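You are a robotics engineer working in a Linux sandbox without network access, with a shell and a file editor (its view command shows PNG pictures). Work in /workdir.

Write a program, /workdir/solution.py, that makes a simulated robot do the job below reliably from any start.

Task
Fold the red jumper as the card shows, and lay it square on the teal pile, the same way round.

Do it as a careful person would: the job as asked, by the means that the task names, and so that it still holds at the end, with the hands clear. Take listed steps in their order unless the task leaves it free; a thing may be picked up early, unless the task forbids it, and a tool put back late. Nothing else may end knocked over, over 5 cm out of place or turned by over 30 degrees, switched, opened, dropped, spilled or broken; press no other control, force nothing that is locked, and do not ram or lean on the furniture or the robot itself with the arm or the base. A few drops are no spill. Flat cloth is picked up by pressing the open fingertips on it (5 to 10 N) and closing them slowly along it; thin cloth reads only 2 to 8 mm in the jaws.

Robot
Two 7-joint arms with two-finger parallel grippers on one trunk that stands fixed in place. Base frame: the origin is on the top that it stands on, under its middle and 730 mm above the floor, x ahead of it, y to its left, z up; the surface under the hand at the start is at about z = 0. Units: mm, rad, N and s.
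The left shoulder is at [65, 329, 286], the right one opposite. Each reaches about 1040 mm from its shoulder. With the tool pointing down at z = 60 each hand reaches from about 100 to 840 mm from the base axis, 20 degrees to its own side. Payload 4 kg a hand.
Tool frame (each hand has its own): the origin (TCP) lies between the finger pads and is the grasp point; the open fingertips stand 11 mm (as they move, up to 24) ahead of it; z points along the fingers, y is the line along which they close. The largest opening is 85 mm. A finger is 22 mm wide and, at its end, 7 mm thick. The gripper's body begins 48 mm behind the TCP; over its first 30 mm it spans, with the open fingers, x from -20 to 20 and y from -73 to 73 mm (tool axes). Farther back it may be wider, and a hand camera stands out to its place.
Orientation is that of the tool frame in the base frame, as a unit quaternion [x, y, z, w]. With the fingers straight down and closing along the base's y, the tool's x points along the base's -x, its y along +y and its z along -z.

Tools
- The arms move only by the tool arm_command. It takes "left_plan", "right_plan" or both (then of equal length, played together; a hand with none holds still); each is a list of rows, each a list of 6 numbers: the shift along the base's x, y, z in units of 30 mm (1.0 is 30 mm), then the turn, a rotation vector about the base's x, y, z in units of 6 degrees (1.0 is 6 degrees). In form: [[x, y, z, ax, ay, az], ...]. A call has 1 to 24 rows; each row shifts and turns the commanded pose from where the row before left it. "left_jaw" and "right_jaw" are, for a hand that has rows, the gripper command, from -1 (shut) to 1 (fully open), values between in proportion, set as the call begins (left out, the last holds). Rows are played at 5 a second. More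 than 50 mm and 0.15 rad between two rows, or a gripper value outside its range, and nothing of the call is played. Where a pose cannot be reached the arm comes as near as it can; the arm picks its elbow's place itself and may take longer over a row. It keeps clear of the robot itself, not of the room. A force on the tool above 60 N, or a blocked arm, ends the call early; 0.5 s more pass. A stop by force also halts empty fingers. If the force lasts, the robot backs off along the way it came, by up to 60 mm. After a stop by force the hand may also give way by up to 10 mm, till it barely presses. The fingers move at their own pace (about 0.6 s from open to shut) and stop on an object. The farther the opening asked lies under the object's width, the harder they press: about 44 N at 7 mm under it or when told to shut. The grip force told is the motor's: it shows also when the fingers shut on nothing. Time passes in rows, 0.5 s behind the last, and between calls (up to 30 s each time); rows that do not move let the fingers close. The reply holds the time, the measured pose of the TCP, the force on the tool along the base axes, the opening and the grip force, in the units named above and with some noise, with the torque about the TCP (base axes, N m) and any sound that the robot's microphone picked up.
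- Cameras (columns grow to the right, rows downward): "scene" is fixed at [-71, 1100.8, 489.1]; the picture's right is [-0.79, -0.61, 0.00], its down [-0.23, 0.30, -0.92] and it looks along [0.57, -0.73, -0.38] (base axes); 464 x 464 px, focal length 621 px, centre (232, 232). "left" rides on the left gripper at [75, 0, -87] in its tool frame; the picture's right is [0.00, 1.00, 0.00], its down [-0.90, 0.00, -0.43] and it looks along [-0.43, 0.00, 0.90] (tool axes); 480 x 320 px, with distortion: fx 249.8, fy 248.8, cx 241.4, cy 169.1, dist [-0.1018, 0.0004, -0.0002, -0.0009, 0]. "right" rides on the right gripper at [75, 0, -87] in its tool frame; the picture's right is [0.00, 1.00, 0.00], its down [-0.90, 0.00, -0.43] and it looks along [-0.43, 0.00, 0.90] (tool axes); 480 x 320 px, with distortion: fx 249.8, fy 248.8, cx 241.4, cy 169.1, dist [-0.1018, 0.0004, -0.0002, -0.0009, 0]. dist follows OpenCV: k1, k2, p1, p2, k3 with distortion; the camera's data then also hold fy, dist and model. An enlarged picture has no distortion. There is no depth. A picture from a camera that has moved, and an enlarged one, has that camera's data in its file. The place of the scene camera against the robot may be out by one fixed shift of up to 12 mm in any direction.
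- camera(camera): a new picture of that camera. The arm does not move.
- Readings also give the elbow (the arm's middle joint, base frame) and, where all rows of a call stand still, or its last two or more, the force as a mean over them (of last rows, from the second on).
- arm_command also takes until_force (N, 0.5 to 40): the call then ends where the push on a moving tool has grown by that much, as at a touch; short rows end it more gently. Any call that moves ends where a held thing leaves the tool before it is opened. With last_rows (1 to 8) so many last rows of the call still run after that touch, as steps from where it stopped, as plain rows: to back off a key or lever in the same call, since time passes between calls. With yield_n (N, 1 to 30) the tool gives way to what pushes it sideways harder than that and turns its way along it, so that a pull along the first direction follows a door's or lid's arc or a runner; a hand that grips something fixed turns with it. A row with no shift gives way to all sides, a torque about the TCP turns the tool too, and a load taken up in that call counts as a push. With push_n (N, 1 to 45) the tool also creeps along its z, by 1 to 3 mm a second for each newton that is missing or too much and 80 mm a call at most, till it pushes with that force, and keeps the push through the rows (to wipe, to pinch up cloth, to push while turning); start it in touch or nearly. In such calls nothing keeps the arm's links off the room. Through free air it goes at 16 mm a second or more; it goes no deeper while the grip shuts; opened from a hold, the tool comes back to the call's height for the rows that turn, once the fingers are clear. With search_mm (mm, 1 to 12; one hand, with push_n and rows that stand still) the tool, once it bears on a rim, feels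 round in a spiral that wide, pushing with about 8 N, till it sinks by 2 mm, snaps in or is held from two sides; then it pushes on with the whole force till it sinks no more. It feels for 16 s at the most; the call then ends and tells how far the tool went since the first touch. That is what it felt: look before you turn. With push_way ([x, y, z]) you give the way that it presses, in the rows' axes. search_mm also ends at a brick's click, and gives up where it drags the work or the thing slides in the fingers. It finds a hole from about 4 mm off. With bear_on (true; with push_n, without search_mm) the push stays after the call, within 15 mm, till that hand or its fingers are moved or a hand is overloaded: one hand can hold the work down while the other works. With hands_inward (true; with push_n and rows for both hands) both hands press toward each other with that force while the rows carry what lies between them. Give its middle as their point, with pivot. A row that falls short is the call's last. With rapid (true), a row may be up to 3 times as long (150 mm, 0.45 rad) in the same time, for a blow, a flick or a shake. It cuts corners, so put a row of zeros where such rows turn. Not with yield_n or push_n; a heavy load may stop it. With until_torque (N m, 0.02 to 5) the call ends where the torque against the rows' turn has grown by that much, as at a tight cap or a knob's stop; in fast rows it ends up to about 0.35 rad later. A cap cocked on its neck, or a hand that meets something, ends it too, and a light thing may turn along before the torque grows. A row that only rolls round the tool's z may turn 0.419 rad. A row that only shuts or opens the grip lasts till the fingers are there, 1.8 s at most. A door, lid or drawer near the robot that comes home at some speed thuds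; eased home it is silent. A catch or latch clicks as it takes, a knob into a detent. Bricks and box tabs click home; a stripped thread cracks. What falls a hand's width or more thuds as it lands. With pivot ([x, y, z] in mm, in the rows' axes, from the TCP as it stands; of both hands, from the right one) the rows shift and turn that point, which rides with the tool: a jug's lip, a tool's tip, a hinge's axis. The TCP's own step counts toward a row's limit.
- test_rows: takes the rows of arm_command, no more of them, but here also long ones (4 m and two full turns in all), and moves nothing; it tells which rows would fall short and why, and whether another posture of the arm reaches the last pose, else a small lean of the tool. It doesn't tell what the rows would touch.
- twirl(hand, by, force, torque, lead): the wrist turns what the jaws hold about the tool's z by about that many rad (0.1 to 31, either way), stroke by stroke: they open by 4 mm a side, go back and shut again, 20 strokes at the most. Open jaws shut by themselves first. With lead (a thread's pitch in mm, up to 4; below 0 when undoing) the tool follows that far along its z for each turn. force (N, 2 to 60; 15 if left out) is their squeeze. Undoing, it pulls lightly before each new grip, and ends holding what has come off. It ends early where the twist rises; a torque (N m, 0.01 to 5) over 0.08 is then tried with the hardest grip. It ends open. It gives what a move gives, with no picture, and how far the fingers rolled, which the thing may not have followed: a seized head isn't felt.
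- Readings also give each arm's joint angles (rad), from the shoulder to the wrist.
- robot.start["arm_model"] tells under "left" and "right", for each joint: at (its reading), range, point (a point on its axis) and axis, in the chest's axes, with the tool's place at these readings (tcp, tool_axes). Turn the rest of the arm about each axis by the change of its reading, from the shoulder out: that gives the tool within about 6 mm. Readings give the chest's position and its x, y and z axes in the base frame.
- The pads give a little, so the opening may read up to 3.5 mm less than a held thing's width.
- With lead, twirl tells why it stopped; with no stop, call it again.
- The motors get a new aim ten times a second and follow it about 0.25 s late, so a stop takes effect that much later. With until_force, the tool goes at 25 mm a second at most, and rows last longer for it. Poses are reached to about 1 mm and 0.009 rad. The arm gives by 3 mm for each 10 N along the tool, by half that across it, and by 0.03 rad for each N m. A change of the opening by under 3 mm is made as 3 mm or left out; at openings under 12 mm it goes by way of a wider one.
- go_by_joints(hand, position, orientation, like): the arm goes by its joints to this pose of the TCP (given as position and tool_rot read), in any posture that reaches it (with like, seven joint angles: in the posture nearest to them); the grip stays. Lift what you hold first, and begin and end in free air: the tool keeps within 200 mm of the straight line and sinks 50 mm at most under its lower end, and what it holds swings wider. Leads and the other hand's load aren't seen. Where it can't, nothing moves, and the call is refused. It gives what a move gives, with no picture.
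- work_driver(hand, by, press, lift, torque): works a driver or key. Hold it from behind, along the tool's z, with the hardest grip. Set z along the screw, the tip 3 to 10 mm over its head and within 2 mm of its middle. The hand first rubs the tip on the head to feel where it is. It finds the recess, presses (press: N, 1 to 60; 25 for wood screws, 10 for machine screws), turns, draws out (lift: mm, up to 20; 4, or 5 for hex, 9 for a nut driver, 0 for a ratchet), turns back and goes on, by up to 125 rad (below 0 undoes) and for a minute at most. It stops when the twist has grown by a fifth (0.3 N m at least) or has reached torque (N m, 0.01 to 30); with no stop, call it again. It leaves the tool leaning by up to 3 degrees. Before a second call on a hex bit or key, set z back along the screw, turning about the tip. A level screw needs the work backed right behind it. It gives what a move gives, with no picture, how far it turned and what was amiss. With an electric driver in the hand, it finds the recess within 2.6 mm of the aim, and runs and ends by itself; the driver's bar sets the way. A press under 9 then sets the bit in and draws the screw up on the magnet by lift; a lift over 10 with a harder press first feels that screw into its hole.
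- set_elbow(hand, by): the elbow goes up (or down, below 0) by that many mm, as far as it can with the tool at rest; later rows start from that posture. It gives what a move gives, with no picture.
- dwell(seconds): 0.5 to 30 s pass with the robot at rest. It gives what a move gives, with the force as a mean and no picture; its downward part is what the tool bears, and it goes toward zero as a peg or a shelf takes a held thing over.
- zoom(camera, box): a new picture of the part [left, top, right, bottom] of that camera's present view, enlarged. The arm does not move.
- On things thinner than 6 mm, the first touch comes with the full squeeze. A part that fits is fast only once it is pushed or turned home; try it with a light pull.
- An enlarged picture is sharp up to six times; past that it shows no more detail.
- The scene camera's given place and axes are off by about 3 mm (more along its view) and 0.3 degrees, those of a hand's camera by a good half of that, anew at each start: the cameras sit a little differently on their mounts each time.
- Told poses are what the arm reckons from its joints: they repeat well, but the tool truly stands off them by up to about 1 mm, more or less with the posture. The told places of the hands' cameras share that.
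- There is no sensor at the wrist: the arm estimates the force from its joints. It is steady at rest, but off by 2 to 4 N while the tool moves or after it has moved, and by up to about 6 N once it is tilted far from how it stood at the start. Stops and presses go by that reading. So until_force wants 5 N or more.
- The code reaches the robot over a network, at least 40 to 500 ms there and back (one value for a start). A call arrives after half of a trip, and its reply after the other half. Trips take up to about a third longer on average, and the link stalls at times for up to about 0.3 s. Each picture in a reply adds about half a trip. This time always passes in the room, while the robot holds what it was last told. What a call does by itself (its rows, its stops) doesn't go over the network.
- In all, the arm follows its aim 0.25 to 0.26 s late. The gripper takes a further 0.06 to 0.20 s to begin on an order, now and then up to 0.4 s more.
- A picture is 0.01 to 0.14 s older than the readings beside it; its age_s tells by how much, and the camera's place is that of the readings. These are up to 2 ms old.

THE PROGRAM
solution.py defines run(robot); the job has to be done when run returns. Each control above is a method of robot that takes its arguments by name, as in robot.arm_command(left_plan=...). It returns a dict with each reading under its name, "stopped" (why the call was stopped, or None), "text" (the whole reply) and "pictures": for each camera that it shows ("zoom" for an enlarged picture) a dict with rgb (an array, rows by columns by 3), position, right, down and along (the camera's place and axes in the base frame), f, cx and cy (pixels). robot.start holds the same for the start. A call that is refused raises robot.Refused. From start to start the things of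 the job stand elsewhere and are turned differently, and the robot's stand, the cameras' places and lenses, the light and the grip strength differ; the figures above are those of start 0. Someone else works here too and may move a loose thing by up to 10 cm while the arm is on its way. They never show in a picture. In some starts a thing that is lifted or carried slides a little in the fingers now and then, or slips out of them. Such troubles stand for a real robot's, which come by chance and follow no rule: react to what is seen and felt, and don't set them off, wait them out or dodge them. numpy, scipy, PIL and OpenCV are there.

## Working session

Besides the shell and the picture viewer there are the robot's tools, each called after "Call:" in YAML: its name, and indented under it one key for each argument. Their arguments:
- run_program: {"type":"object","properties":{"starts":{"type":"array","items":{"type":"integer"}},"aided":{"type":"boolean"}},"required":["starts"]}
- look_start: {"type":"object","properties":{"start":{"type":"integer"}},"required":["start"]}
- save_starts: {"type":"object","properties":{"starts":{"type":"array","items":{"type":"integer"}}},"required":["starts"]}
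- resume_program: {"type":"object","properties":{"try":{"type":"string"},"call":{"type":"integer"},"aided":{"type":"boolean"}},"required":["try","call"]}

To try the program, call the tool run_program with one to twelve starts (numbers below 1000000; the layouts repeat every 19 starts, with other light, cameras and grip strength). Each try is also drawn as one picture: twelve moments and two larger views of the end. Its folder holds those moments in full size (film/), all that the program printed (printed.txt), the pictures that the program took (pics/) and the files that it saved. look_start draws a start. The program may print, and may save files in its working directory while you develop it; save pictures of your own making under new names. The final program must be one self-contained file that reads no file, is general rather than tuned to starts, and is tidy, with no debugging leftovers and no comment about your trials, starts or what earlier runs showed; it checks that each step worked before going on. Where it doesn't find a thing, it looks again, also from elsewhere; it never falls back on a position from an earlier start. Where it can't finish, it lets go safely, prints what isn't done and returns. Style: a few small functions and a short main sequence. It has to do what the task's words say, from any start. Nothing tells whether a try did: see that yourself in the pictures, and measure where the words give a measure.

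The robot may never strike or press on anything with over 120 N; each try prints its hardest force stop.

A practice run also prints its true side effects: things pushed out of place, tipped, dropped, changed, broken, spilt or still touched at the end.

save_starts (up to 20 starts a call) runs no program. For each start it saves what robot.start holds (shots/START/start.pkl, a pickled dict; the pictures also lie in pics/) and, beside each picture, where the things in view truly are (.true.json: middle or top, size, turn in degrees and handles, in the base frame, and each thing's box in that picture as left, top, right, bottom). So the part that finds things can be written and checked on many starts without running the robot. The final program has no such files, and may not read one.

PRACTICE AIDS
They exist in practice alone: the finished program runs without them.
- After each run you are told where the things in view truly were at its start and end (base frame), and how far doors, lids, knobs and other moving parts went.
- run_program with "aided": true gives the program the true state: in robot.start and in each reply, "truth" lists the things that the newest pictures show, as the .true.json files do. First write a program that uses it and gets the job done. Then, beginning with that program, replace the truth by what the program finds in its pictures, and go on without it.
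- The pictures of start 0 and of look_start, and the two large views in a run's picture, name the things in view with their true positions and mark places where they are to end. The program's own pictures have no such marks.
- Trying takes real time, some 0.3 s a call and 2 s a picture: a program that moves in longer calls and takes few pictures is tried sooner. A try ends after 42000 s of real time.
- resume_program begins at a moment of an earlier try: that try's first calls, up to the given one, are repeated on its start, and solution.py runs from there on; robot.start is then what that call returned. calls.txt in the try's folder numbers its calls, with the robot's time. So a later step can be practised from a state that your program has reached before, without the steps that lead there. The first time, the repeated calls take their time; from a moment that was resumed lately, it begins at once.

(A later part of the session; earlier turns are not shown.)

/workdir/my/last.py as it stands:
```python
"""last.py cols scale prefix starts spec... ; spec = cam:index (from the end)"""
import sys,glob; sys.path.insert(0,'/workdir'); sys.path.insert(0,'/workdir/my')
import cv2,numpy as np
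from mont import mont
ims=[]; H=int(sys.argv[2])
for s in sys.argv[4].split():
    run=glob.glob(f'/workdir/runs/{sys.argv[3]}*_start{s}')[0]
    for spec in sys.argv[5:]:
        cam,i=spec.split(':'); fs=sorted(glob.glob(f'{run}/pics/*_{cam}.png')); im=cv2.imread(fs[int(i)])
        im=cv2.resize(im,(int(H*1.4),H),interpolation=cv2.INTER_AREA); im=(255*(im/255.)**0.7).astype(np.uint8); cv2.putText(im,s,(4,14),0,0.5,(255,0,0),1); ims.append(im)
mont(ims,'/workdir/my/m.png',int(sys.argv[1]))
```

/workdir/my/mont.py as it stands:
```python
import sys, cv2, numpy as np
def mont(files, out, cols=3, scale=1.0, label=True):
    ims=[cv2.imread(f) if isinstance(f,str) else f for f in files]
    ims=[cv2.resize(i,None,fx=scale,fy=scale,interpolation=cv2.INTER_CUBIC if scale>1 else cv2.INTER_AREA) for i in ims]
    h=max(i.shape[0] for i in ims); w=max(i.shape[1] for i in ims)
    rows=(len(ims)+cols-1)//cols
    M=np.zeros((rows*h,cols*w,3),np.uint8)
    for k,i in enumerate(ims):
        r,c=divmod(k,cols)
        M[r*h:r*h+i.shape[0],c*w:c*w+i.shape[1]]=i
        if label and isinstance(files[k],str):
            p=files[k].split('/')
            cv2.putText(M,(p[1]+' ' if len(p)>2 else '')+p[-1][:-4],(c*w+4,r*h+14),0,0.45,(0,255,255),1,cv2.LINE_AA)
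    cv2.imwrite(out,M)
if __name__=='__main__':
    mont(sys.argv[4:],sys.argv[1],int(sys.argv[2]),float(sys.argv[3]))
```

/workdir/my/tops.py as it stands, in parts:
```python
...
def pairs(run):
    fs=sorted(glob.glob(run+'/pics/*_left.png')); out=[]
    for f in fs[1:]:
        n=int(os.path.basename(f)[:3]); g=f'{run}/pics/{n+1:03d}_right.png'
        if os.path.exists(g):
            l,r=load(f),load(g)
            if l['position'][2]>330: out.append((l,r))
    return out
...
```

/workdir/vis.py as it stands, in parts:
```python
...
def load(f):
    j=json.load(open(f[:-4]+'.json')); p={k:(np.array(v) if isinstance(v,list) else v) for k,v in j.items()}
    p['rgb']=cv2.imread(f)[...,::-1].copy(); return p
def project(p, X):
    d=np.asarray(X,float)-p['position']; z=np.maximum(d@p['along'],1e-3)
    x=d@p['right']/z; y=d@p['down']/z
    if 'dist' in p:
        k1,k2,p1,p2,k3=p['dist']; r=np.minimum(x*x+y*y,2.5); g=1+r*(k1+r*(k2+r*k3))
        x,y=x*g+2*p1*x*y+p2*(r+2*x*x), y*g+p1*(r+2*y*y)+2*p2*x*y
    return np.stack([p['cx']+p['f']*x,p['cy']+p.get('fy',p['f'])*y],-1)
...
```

View /workdir/my/m1.png

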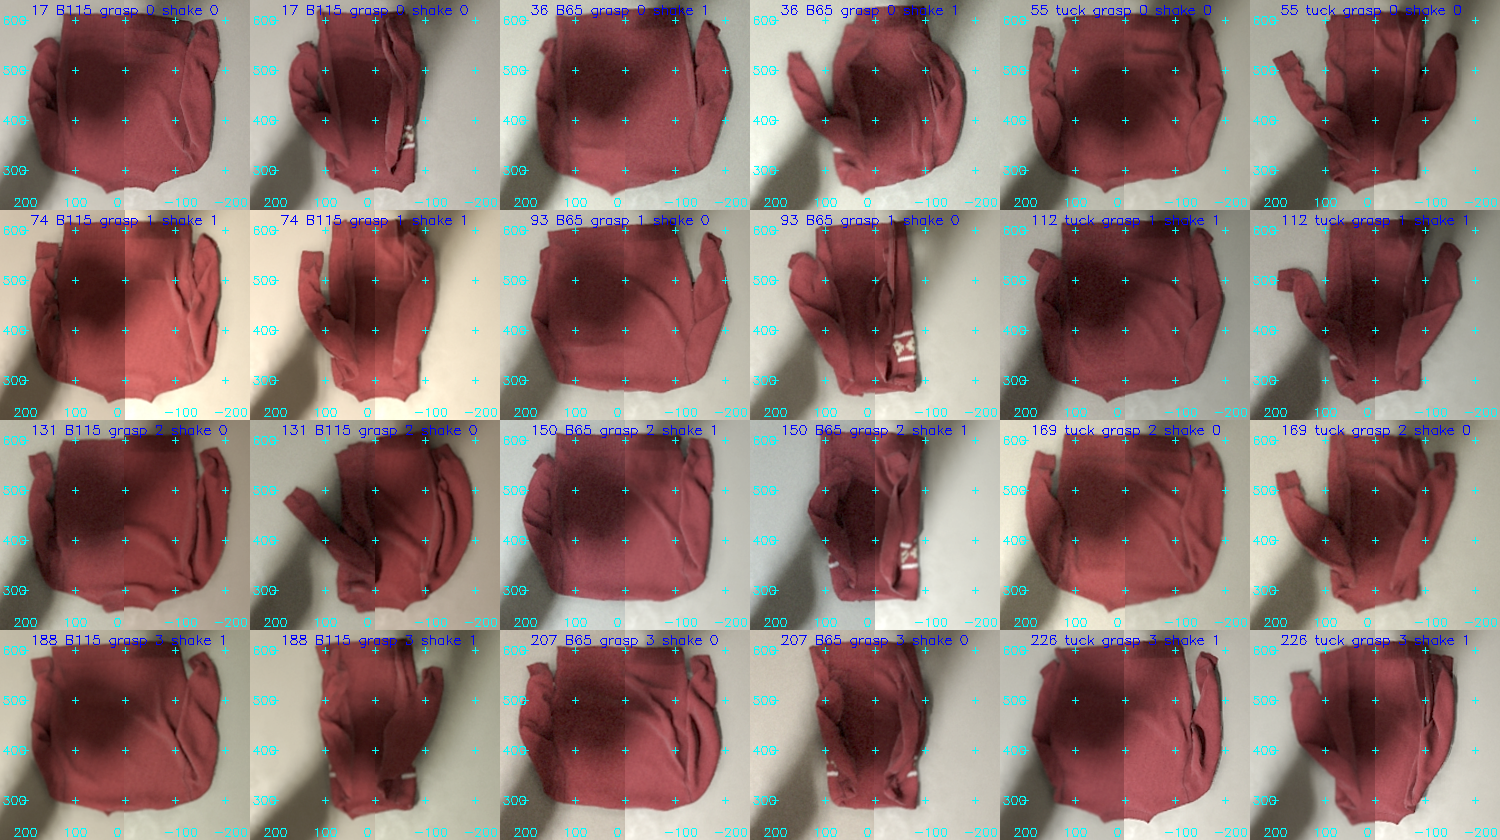

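View /workdir/my/m.png

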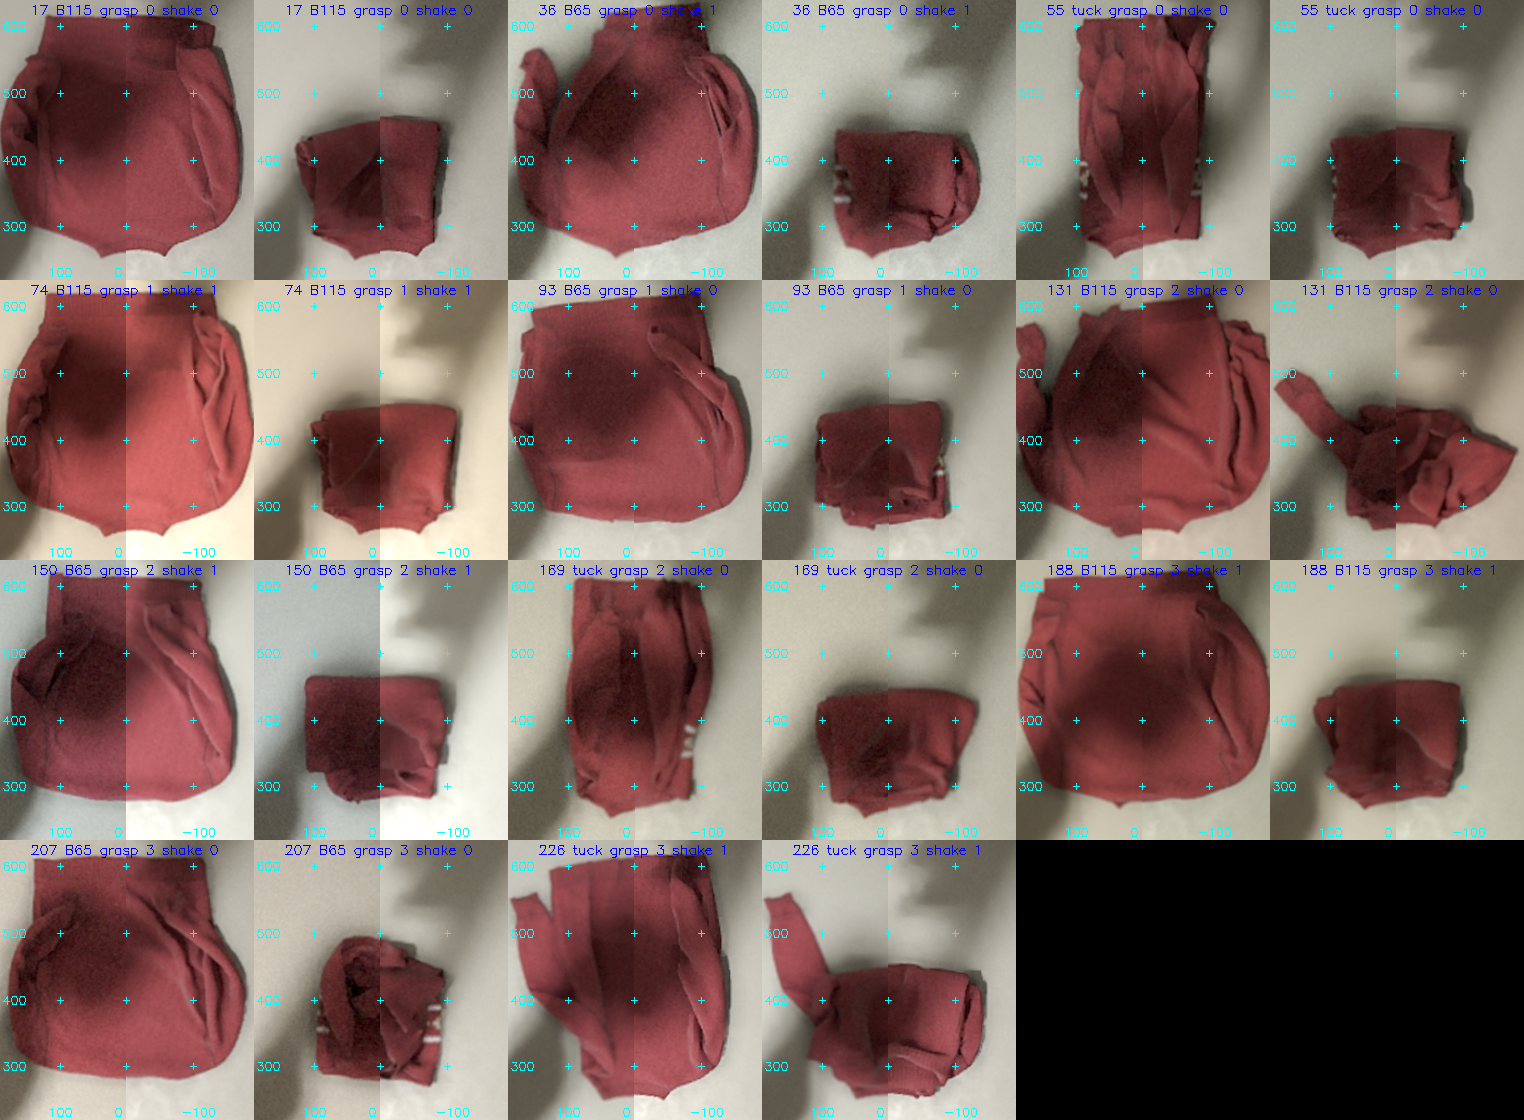

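```bash
cd /workdir && python3 my/last.py 4 270 015 "17 55 74 93" scene:-3 scene:-2 left:-1 zoom:-1; for s in 55 17; do sed -n '/^package/,$p' runs/015_start$s/log.txt | cut -c1-190; done; grep -B2 -A3 TROUBLE runs/015_start{36,131,188}/log.txt -h | cut -c1-190
```

```text
package 40:99/-88 80:96/-97 120:98/-87 160:101/-87 ends -1 188
[down] t=175.6 real=1246 l:[291, 62, 2, 89, 4, -8] F[2.0, 0.5, 8.4] w53.6 r:[302, -63, 4, 90, 4, 20] F[0.2, -2.5, 10.0] w53.6
[shut] t=177.4 real=1303 l:[312, 60, 6, 90, 3, -8] F[-0.3, 1.1, 27.3] w7.6 r:[323, -63, 8, 89, 4, 20] F[-4.1, 0.0, 27.2] w8.7
     left [0.693, 0.586, -0.087, 2.264, -0.106, 0.154, -2.218] [241.9, 186.1, 636.0]
     right [0.237, 0.665, -0.443, 2.374, -0.15, -0.094, 1.147] [312.0, -274.9, 619.2]
[lifted] t=179.9 real=1376 l:[419, 65, 230, 89, -1, -8] F[1.1, -1.5, -0.2] w6.1 r:[419, -68, 231, 89, 0, 20] F[1.6, 0.3, 0.4] w7.6
    truth centre=[433, -6, 161] own_corners=[[460, -19, 120], [447, 2, 106], [422, -58, 236], [422, 41, 221]] neck=[403, -9, 226] top_z=258 0.1
[over] t=186.6 real=1549 l:[268, 784, 208, 65, -3, -7] F[0.1, -1.2, 1.2] w6.1 r:[214, 668, 210, 65, -5, 66] F[2.0, 1.3, 2.4] w7.2
     left [-0.97, 0.623, 0.314, 1.257, -0.166, 1.424, 0.138] [195.2, 537.0, 626.1]
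     right [1.215, 1.347, -0.611, 0.435, 0.044, 0.325, 0.094] [209.0, 52.0, 382.0]
[placed] t=189.8 real=1633 l:[384, 730, 73, 67, -32, 6] F[-0.2, -0.4, 1.5] w6.1 r:[327, 612, 71, 59, -9, 66] F[0.4, 1.6, 4.7] w7.6
     left [-0.435, 1.023, 0.445, 1.124, 0.075, 1.408, -0.45] [384.0, 487.0, 503.1]
     right [0.956, 1.602, -1.018, 0.461, -0.054, 0.36, 0.569] [309.0, 8.9, 278.1]
    truth centre=[304, 691, 70] own_corners=[[274, 690, 57], [265, 718, 62], [336, 616, 77], [366, 711, 65]] neck=[340, 669, 82] top_z=106 0.19
[open] t=191.3 real=1671 l:[383, 730, 73, 67, -32, 6] F[0.9, 1.7, 0.4] w36.1 r:[328, 611, 71, 59, -9, 66] F[0.9, -1.1, 5.1] w36.5
[end] t=198.1 real=1714 l:[329, 651, 330, 90, 0, 11] F[1.7, 0.6, 0.1] w36.1 r:[380, 100, 201, 60, 0, 20] F[0.8, -0.2, 1.5] w36.5
    truth centre=[305, 690, 69] own_corners=[[275, 689, 57], [264, 717, 60], [350, 622, 64], [364, 712, 66]] neck=[353, 671, 80] top_z=105 0.22
package 40:100/-83 80:97/-86 120:114/-89 160:120/-97 ends 1 204
[down] t=197.5 real=1707 l:[296, 71, 2, 93, 4, -8] F[0.2, 1.6, 8.9] w52.8 r:[281, -54, 3, 93, 3, 20] F[-1.4, 0.0, 10.8] w53.6
[shut] t=199.6 real=1759 l:[316, 71, 7, 93, 4, -8] F[0.0, 1.5, 26.2] w6.4 r:[299, -53, 8, 93, 2, 20] F[-4.9, -0.9, 25.4] w4.8
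     left [0.658, 0.583, -0.096, 2.286, -0.077, 0.131, -2.279] [246.0, 192.9, 638.0]
     right [0.257, 0.674, -0.475, 2.393, -0.157, -0.101, 1.182] [313.0, -270.0, 617.0]
[lifted] t=202.9 real=1814 l:[405, 83, 228, 93, -1, -7] F[-0.4, -0.2, -0.2] w6.0 r:[416, -52, 231, 92, -1, 20] F[0.8, 1.0, -1.1] w3.2
    truth centre=[418, 30, 136] own_corners=[[379, 17, 99], [477, -5, 41], [425, -14, 216], [406, 78, 224]] neck=[401, -6, 223] top_z=250 0.12
[over] t=210.5 real=1904 l:[269, 784, 230, 65, -3, -7] F[-0.5, -0.1, -0.5] w6.0 r:[213, 667, 229, 65, -5, 67] F[0.2, -2.4, 3.6] w3.2
     left [-0.963, 0.613, 0.335, 1.204, -0.175, 1.492, 0.148] [195.0, 534.0, 629.0]
     right [1.213, 1.318, -0.592, 0.459, 0.012, 0.314, 0.101] [208.0, 49.1, 394.0]
[placed] t=214.8 real=1957 l:[395, 724, 71, 67, -32, 6] F[-2.0, 1.2, 1.6] w5.2 r:[342, 607, 72, 59, -9, 66] F[-1.0, -1.8, 2.3] w3.2
     left [-0.421, 1.037, 0.45, 1.096, 0.058, 1.428, -0.459] [389.0, 483.7, 498.0]
     right [0.944, 1.593, -0.977, 0.456, -0.101, 0.375, 0.595] [312.9, 6.0, 282.0]
    truth centre=[310, 710, 74] own_corners=[[269, 715, 112], [311, 666, 56], [360, 641, 72], [391, 720, 66]] neck=[350, 653, 81] top_z=117 0.18
[open] t=216.4 real=1976 l:[396, 725, 71, 67, -32, 6] F[-0.8, 2.4, 0.5] w36.4 r:[342, 607, 72, 59, -9, 66] F[-1.0, -3.1, 2.2] w36.0
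[end] t=222.5 real=1992 l:[328, 651, 330, 90, 0, 11] F[-0.4, 0.7, 0.0] w36.4 r:[380, 100, 200, 60, 0, 20] F[0.1, 0.0, -0.5] w36.0
    truth centre=[308, 711, 74] own_corners=[[265, 718, 110], [310, 666, 56], [360, 647, 58], [387, 720, 59]] neck=[355, 654, 73] top_z=116 0.2
    truth centre=[456, -1, 6] own_corners=[[549, 172, 9], [580, -161, 4], [320, -162, 2], [313, 149, 1]] neck=[268, -11, 3] top_z=26 0.8
[open] t=90.1 real=902 l:[572, 42, 10, 86, -20, -5] F[-1.5, 0.6, 3.9] w24.3 r:[566, -87, 9, -94, -20, 7] F[-1.1, 1.0, 3.9] w23.7
   TROUBLE stopped in row 1 (left hand): the arm was blocked (forearm on something outside); the commanded pose is now the measured one [] miss 4
[trouble] t=91.2 real=915 l:[588, 44, 39, 86, -21, -4] F[-1.0, 1.0, 1.0] w24.3 r:[586, -88, 40, -94, -19, 7] F[0.6, 0.9, 2.3] w24.0
     left [0.283, 1.234, -0.384, 0.634, 0.134, 1.593, -1.991] [441.9, 225.0, 426.8]
     right [0.26, 1.115, -0.122, 0.853, -0.12, 1.457, -1.939] [426.1, -238.0, 470.8]
--
    truth centre=[449, -3, 7] own_corners=[[572, 180, 7], [571, -156, 8], [306, -156, 2], [323, 136, 1]] neck=[261, -5, 2] top_z=31 0.79
[open] t=96.1 real=951 l:[572, 68, 10, 81, -21, -3] F[-2.0, -0.1, 2.0] w24.0 r:[542, -162, 9, -99, -19, 9] F[0.3, -1.0, 2.0] w23.7
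   TROUBLE stopped in row 1 (left hand): the arm was blocked (forearm on something outside); the commanded pose is now the measured one [] miss 8
[trouble] t=97.1 real=959 l:[586, 68, 35, 81, -21, -3] F[-0.8, -0.1, 0.8] w24.0 r:[560, -162, 36, -99, -19, 9] F[1.8, -2.4, 0.7] w24.0
     left [0.253, 1.218, -0.393, 0.688, 0.168, 1.58, -1.894] [443.1, 236.9, 433.8]
     right [0.059, 1.016, -0.29, 1.138, 0.023, 1.29, -1.981] [416.2, -314.9, 509.0]
--
     left [0.679, 0.609, -0.112, 2.206, -0.115, 0.202, -2.066] [250.1, 183.0, 631.1]
     right [-0.202, 0.846, -0.735, 2.445, -0.232, -0.176, 1.358] [363.8, -399.9, 568.0]
   TROUBLE stopped in row 5 (right hand): the arm was blocked (upper arm on something outside); the commanded pose is now the measured one [] miss 165
[trouble] t=197.4 real=1580 l:[364, 41, 88, 81, -2, -8] F[-0.9, -0.7, 0.6] w3.9 r:[346, -88, 90, 82, 5, 37] F[1.2, -3.8, -1.0] w3.6
     left [0.555, 0.492, -0.145, 1.948, -0.087, 0.649, -2.03] [231.0, 229.8, 656.8]
     right [-0.543, 0.73, -0.998, 2.417, -0.159, 0.007, 1.353] [292.0, -479.9, 603.0]
--
     left [0.466, 0.691, -0.04, 1.916, -0.237, 0.499, -1.925] [302.1, 214.9, 610.1]
     right [-0.3, 0.997, -0.74, 1.983, -0.258, 0.295, 1.735] [393.0, -440.0, 517.8]
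   TROUBLE None [] miss 19
[trouble] t=210.8 real=1775 l:[310, 77, 222, 94, 0, -8] F[-0.3, -2.2, -1.6] w7.2 r:[321, -57, 222, 93, -2, 37] F[1.3, 3.7, 3.2] w4.3
     left [0.724, 0.117, 0.04, 1.953, -0.133, 0.991, -2.248] [101.0, 301.1, 703.9]
     right [-0.688, 0.305, -1.143, 2.175, -0.538, 0.674, 1.616] [148.0, -414.0, 689.1]
```

View /workdir/my/m.png

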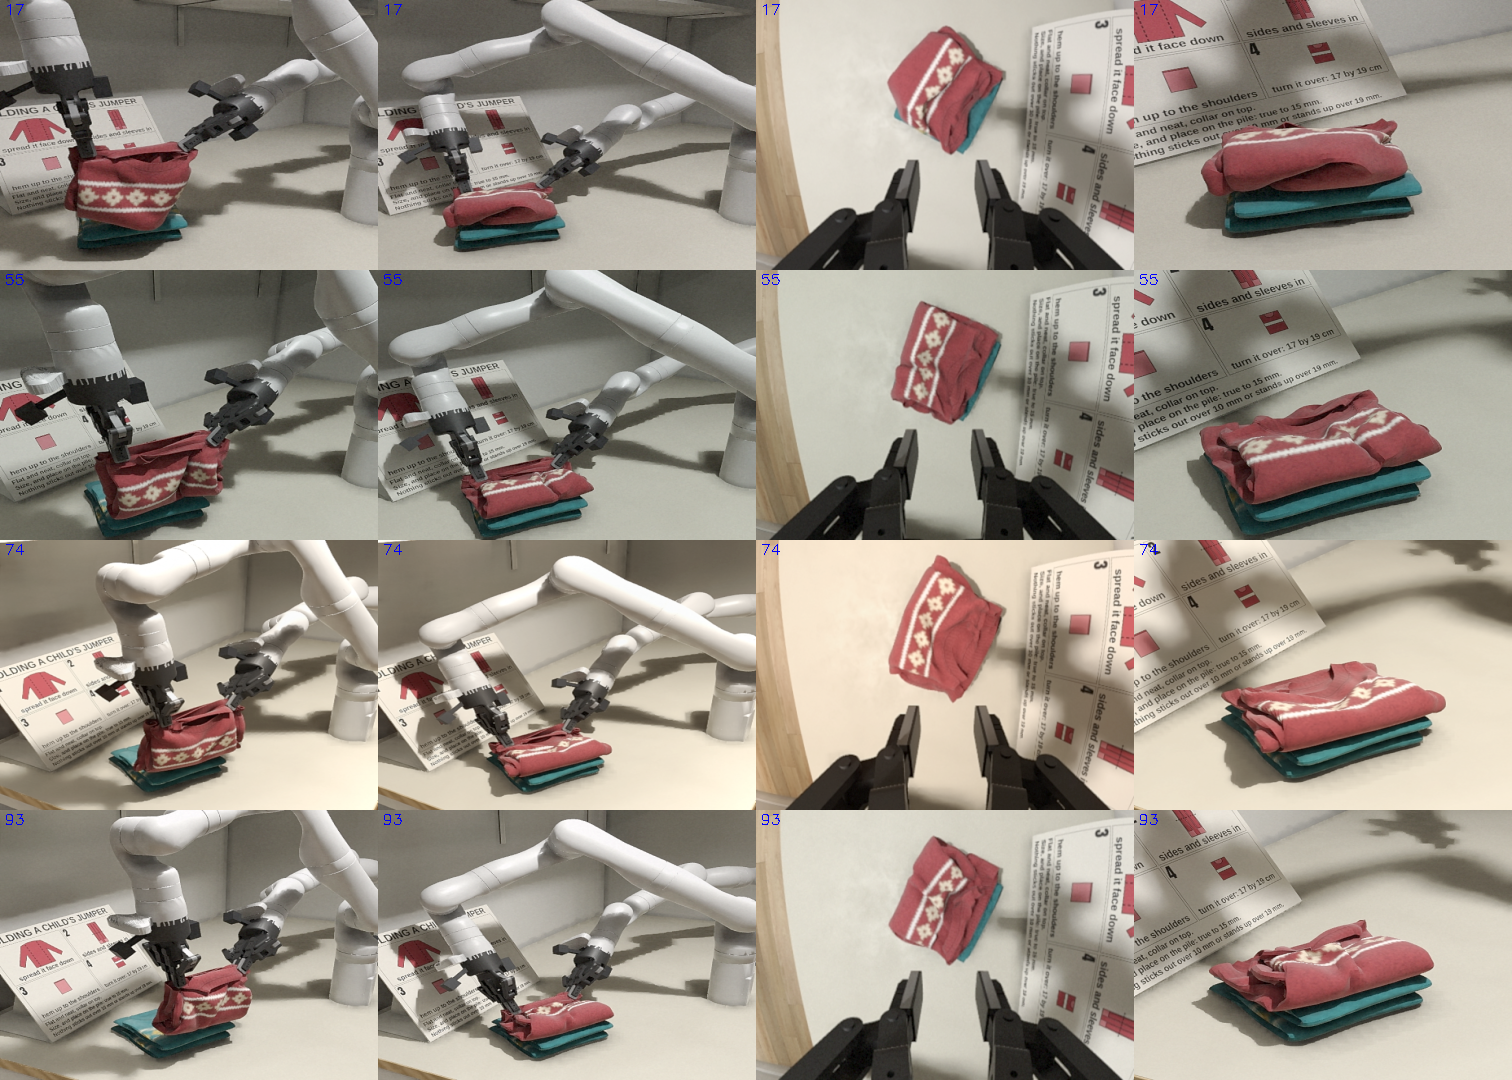

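```bash
cd /workdir
cat > my/final.py <<'E'
"""final.py cols prefix [starts] : last left picture, seen from above in the pile's frame"""
import sys,glob,os; sys.path.insert(0,'/workdir'); sys.path.insert(0,'/workdir/my')
from vis import *; from mont import mont
def view(f,c,a,z=80,res=float(os.environ.get('RES',0.7)),R=135):
    p=load(f); g=np.arange(R,-R,-res); U,V=np.meshgrid(g,g,indexing='ij'); ca,sa=np.cos(np.radians(a)),np.sin(np.radians(a))
    uv=project(p,np.dstack([c[0]+U*ca-V*sa,c[1]+U*sa+V*ca,U*0+z])).astype(np.float32)
    im=cv2.remap(p['rgb'],uv[...,0],uv[...,1],cv2.INTER_CUBIC)[...,::-1].copy(); im=(255*(im/255.)**0.75).astype(np.uint8)
    k=int((R-92)/res); n=len(g); cv2.rectangle(im,(k,k),(n-k,n-k),(0,255,255),1); return im
if __name__=='__main__':
    ims=[]
    for run in sorted(glob.glob(f'/workdir/runs/{sys.argv[2]}*'),key=lambda r:int(r.split('start')[-1])):
        s=run.split('start')[-1]
        if len(sys.argv)>3 and s not in sys.argv[3].split(): continue
        im=view(sorted(glob.glob(run+'/pics/*_left.png'))[-1],(329,684),-25); v=[l for l in open(run+'/log.txt') if l.startswith('variant')]
        cv2.putText(im,s+' '+(v[0][8:-1] if v else ''),(4,14),0,0.45,(255,0,0),1); ims.append(im)
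    mont(ims,'/workdir/my/m.png',int(sys.argv[1]))
E
python3 my/final.py 4 015 "55 74 93 36"; python3 my/mont.py my/m1.png 2 1.5 runs/015_start55/pics/*zoom.png runs/015_start74/pics/*zoom.png
```

```text
(no output)
```

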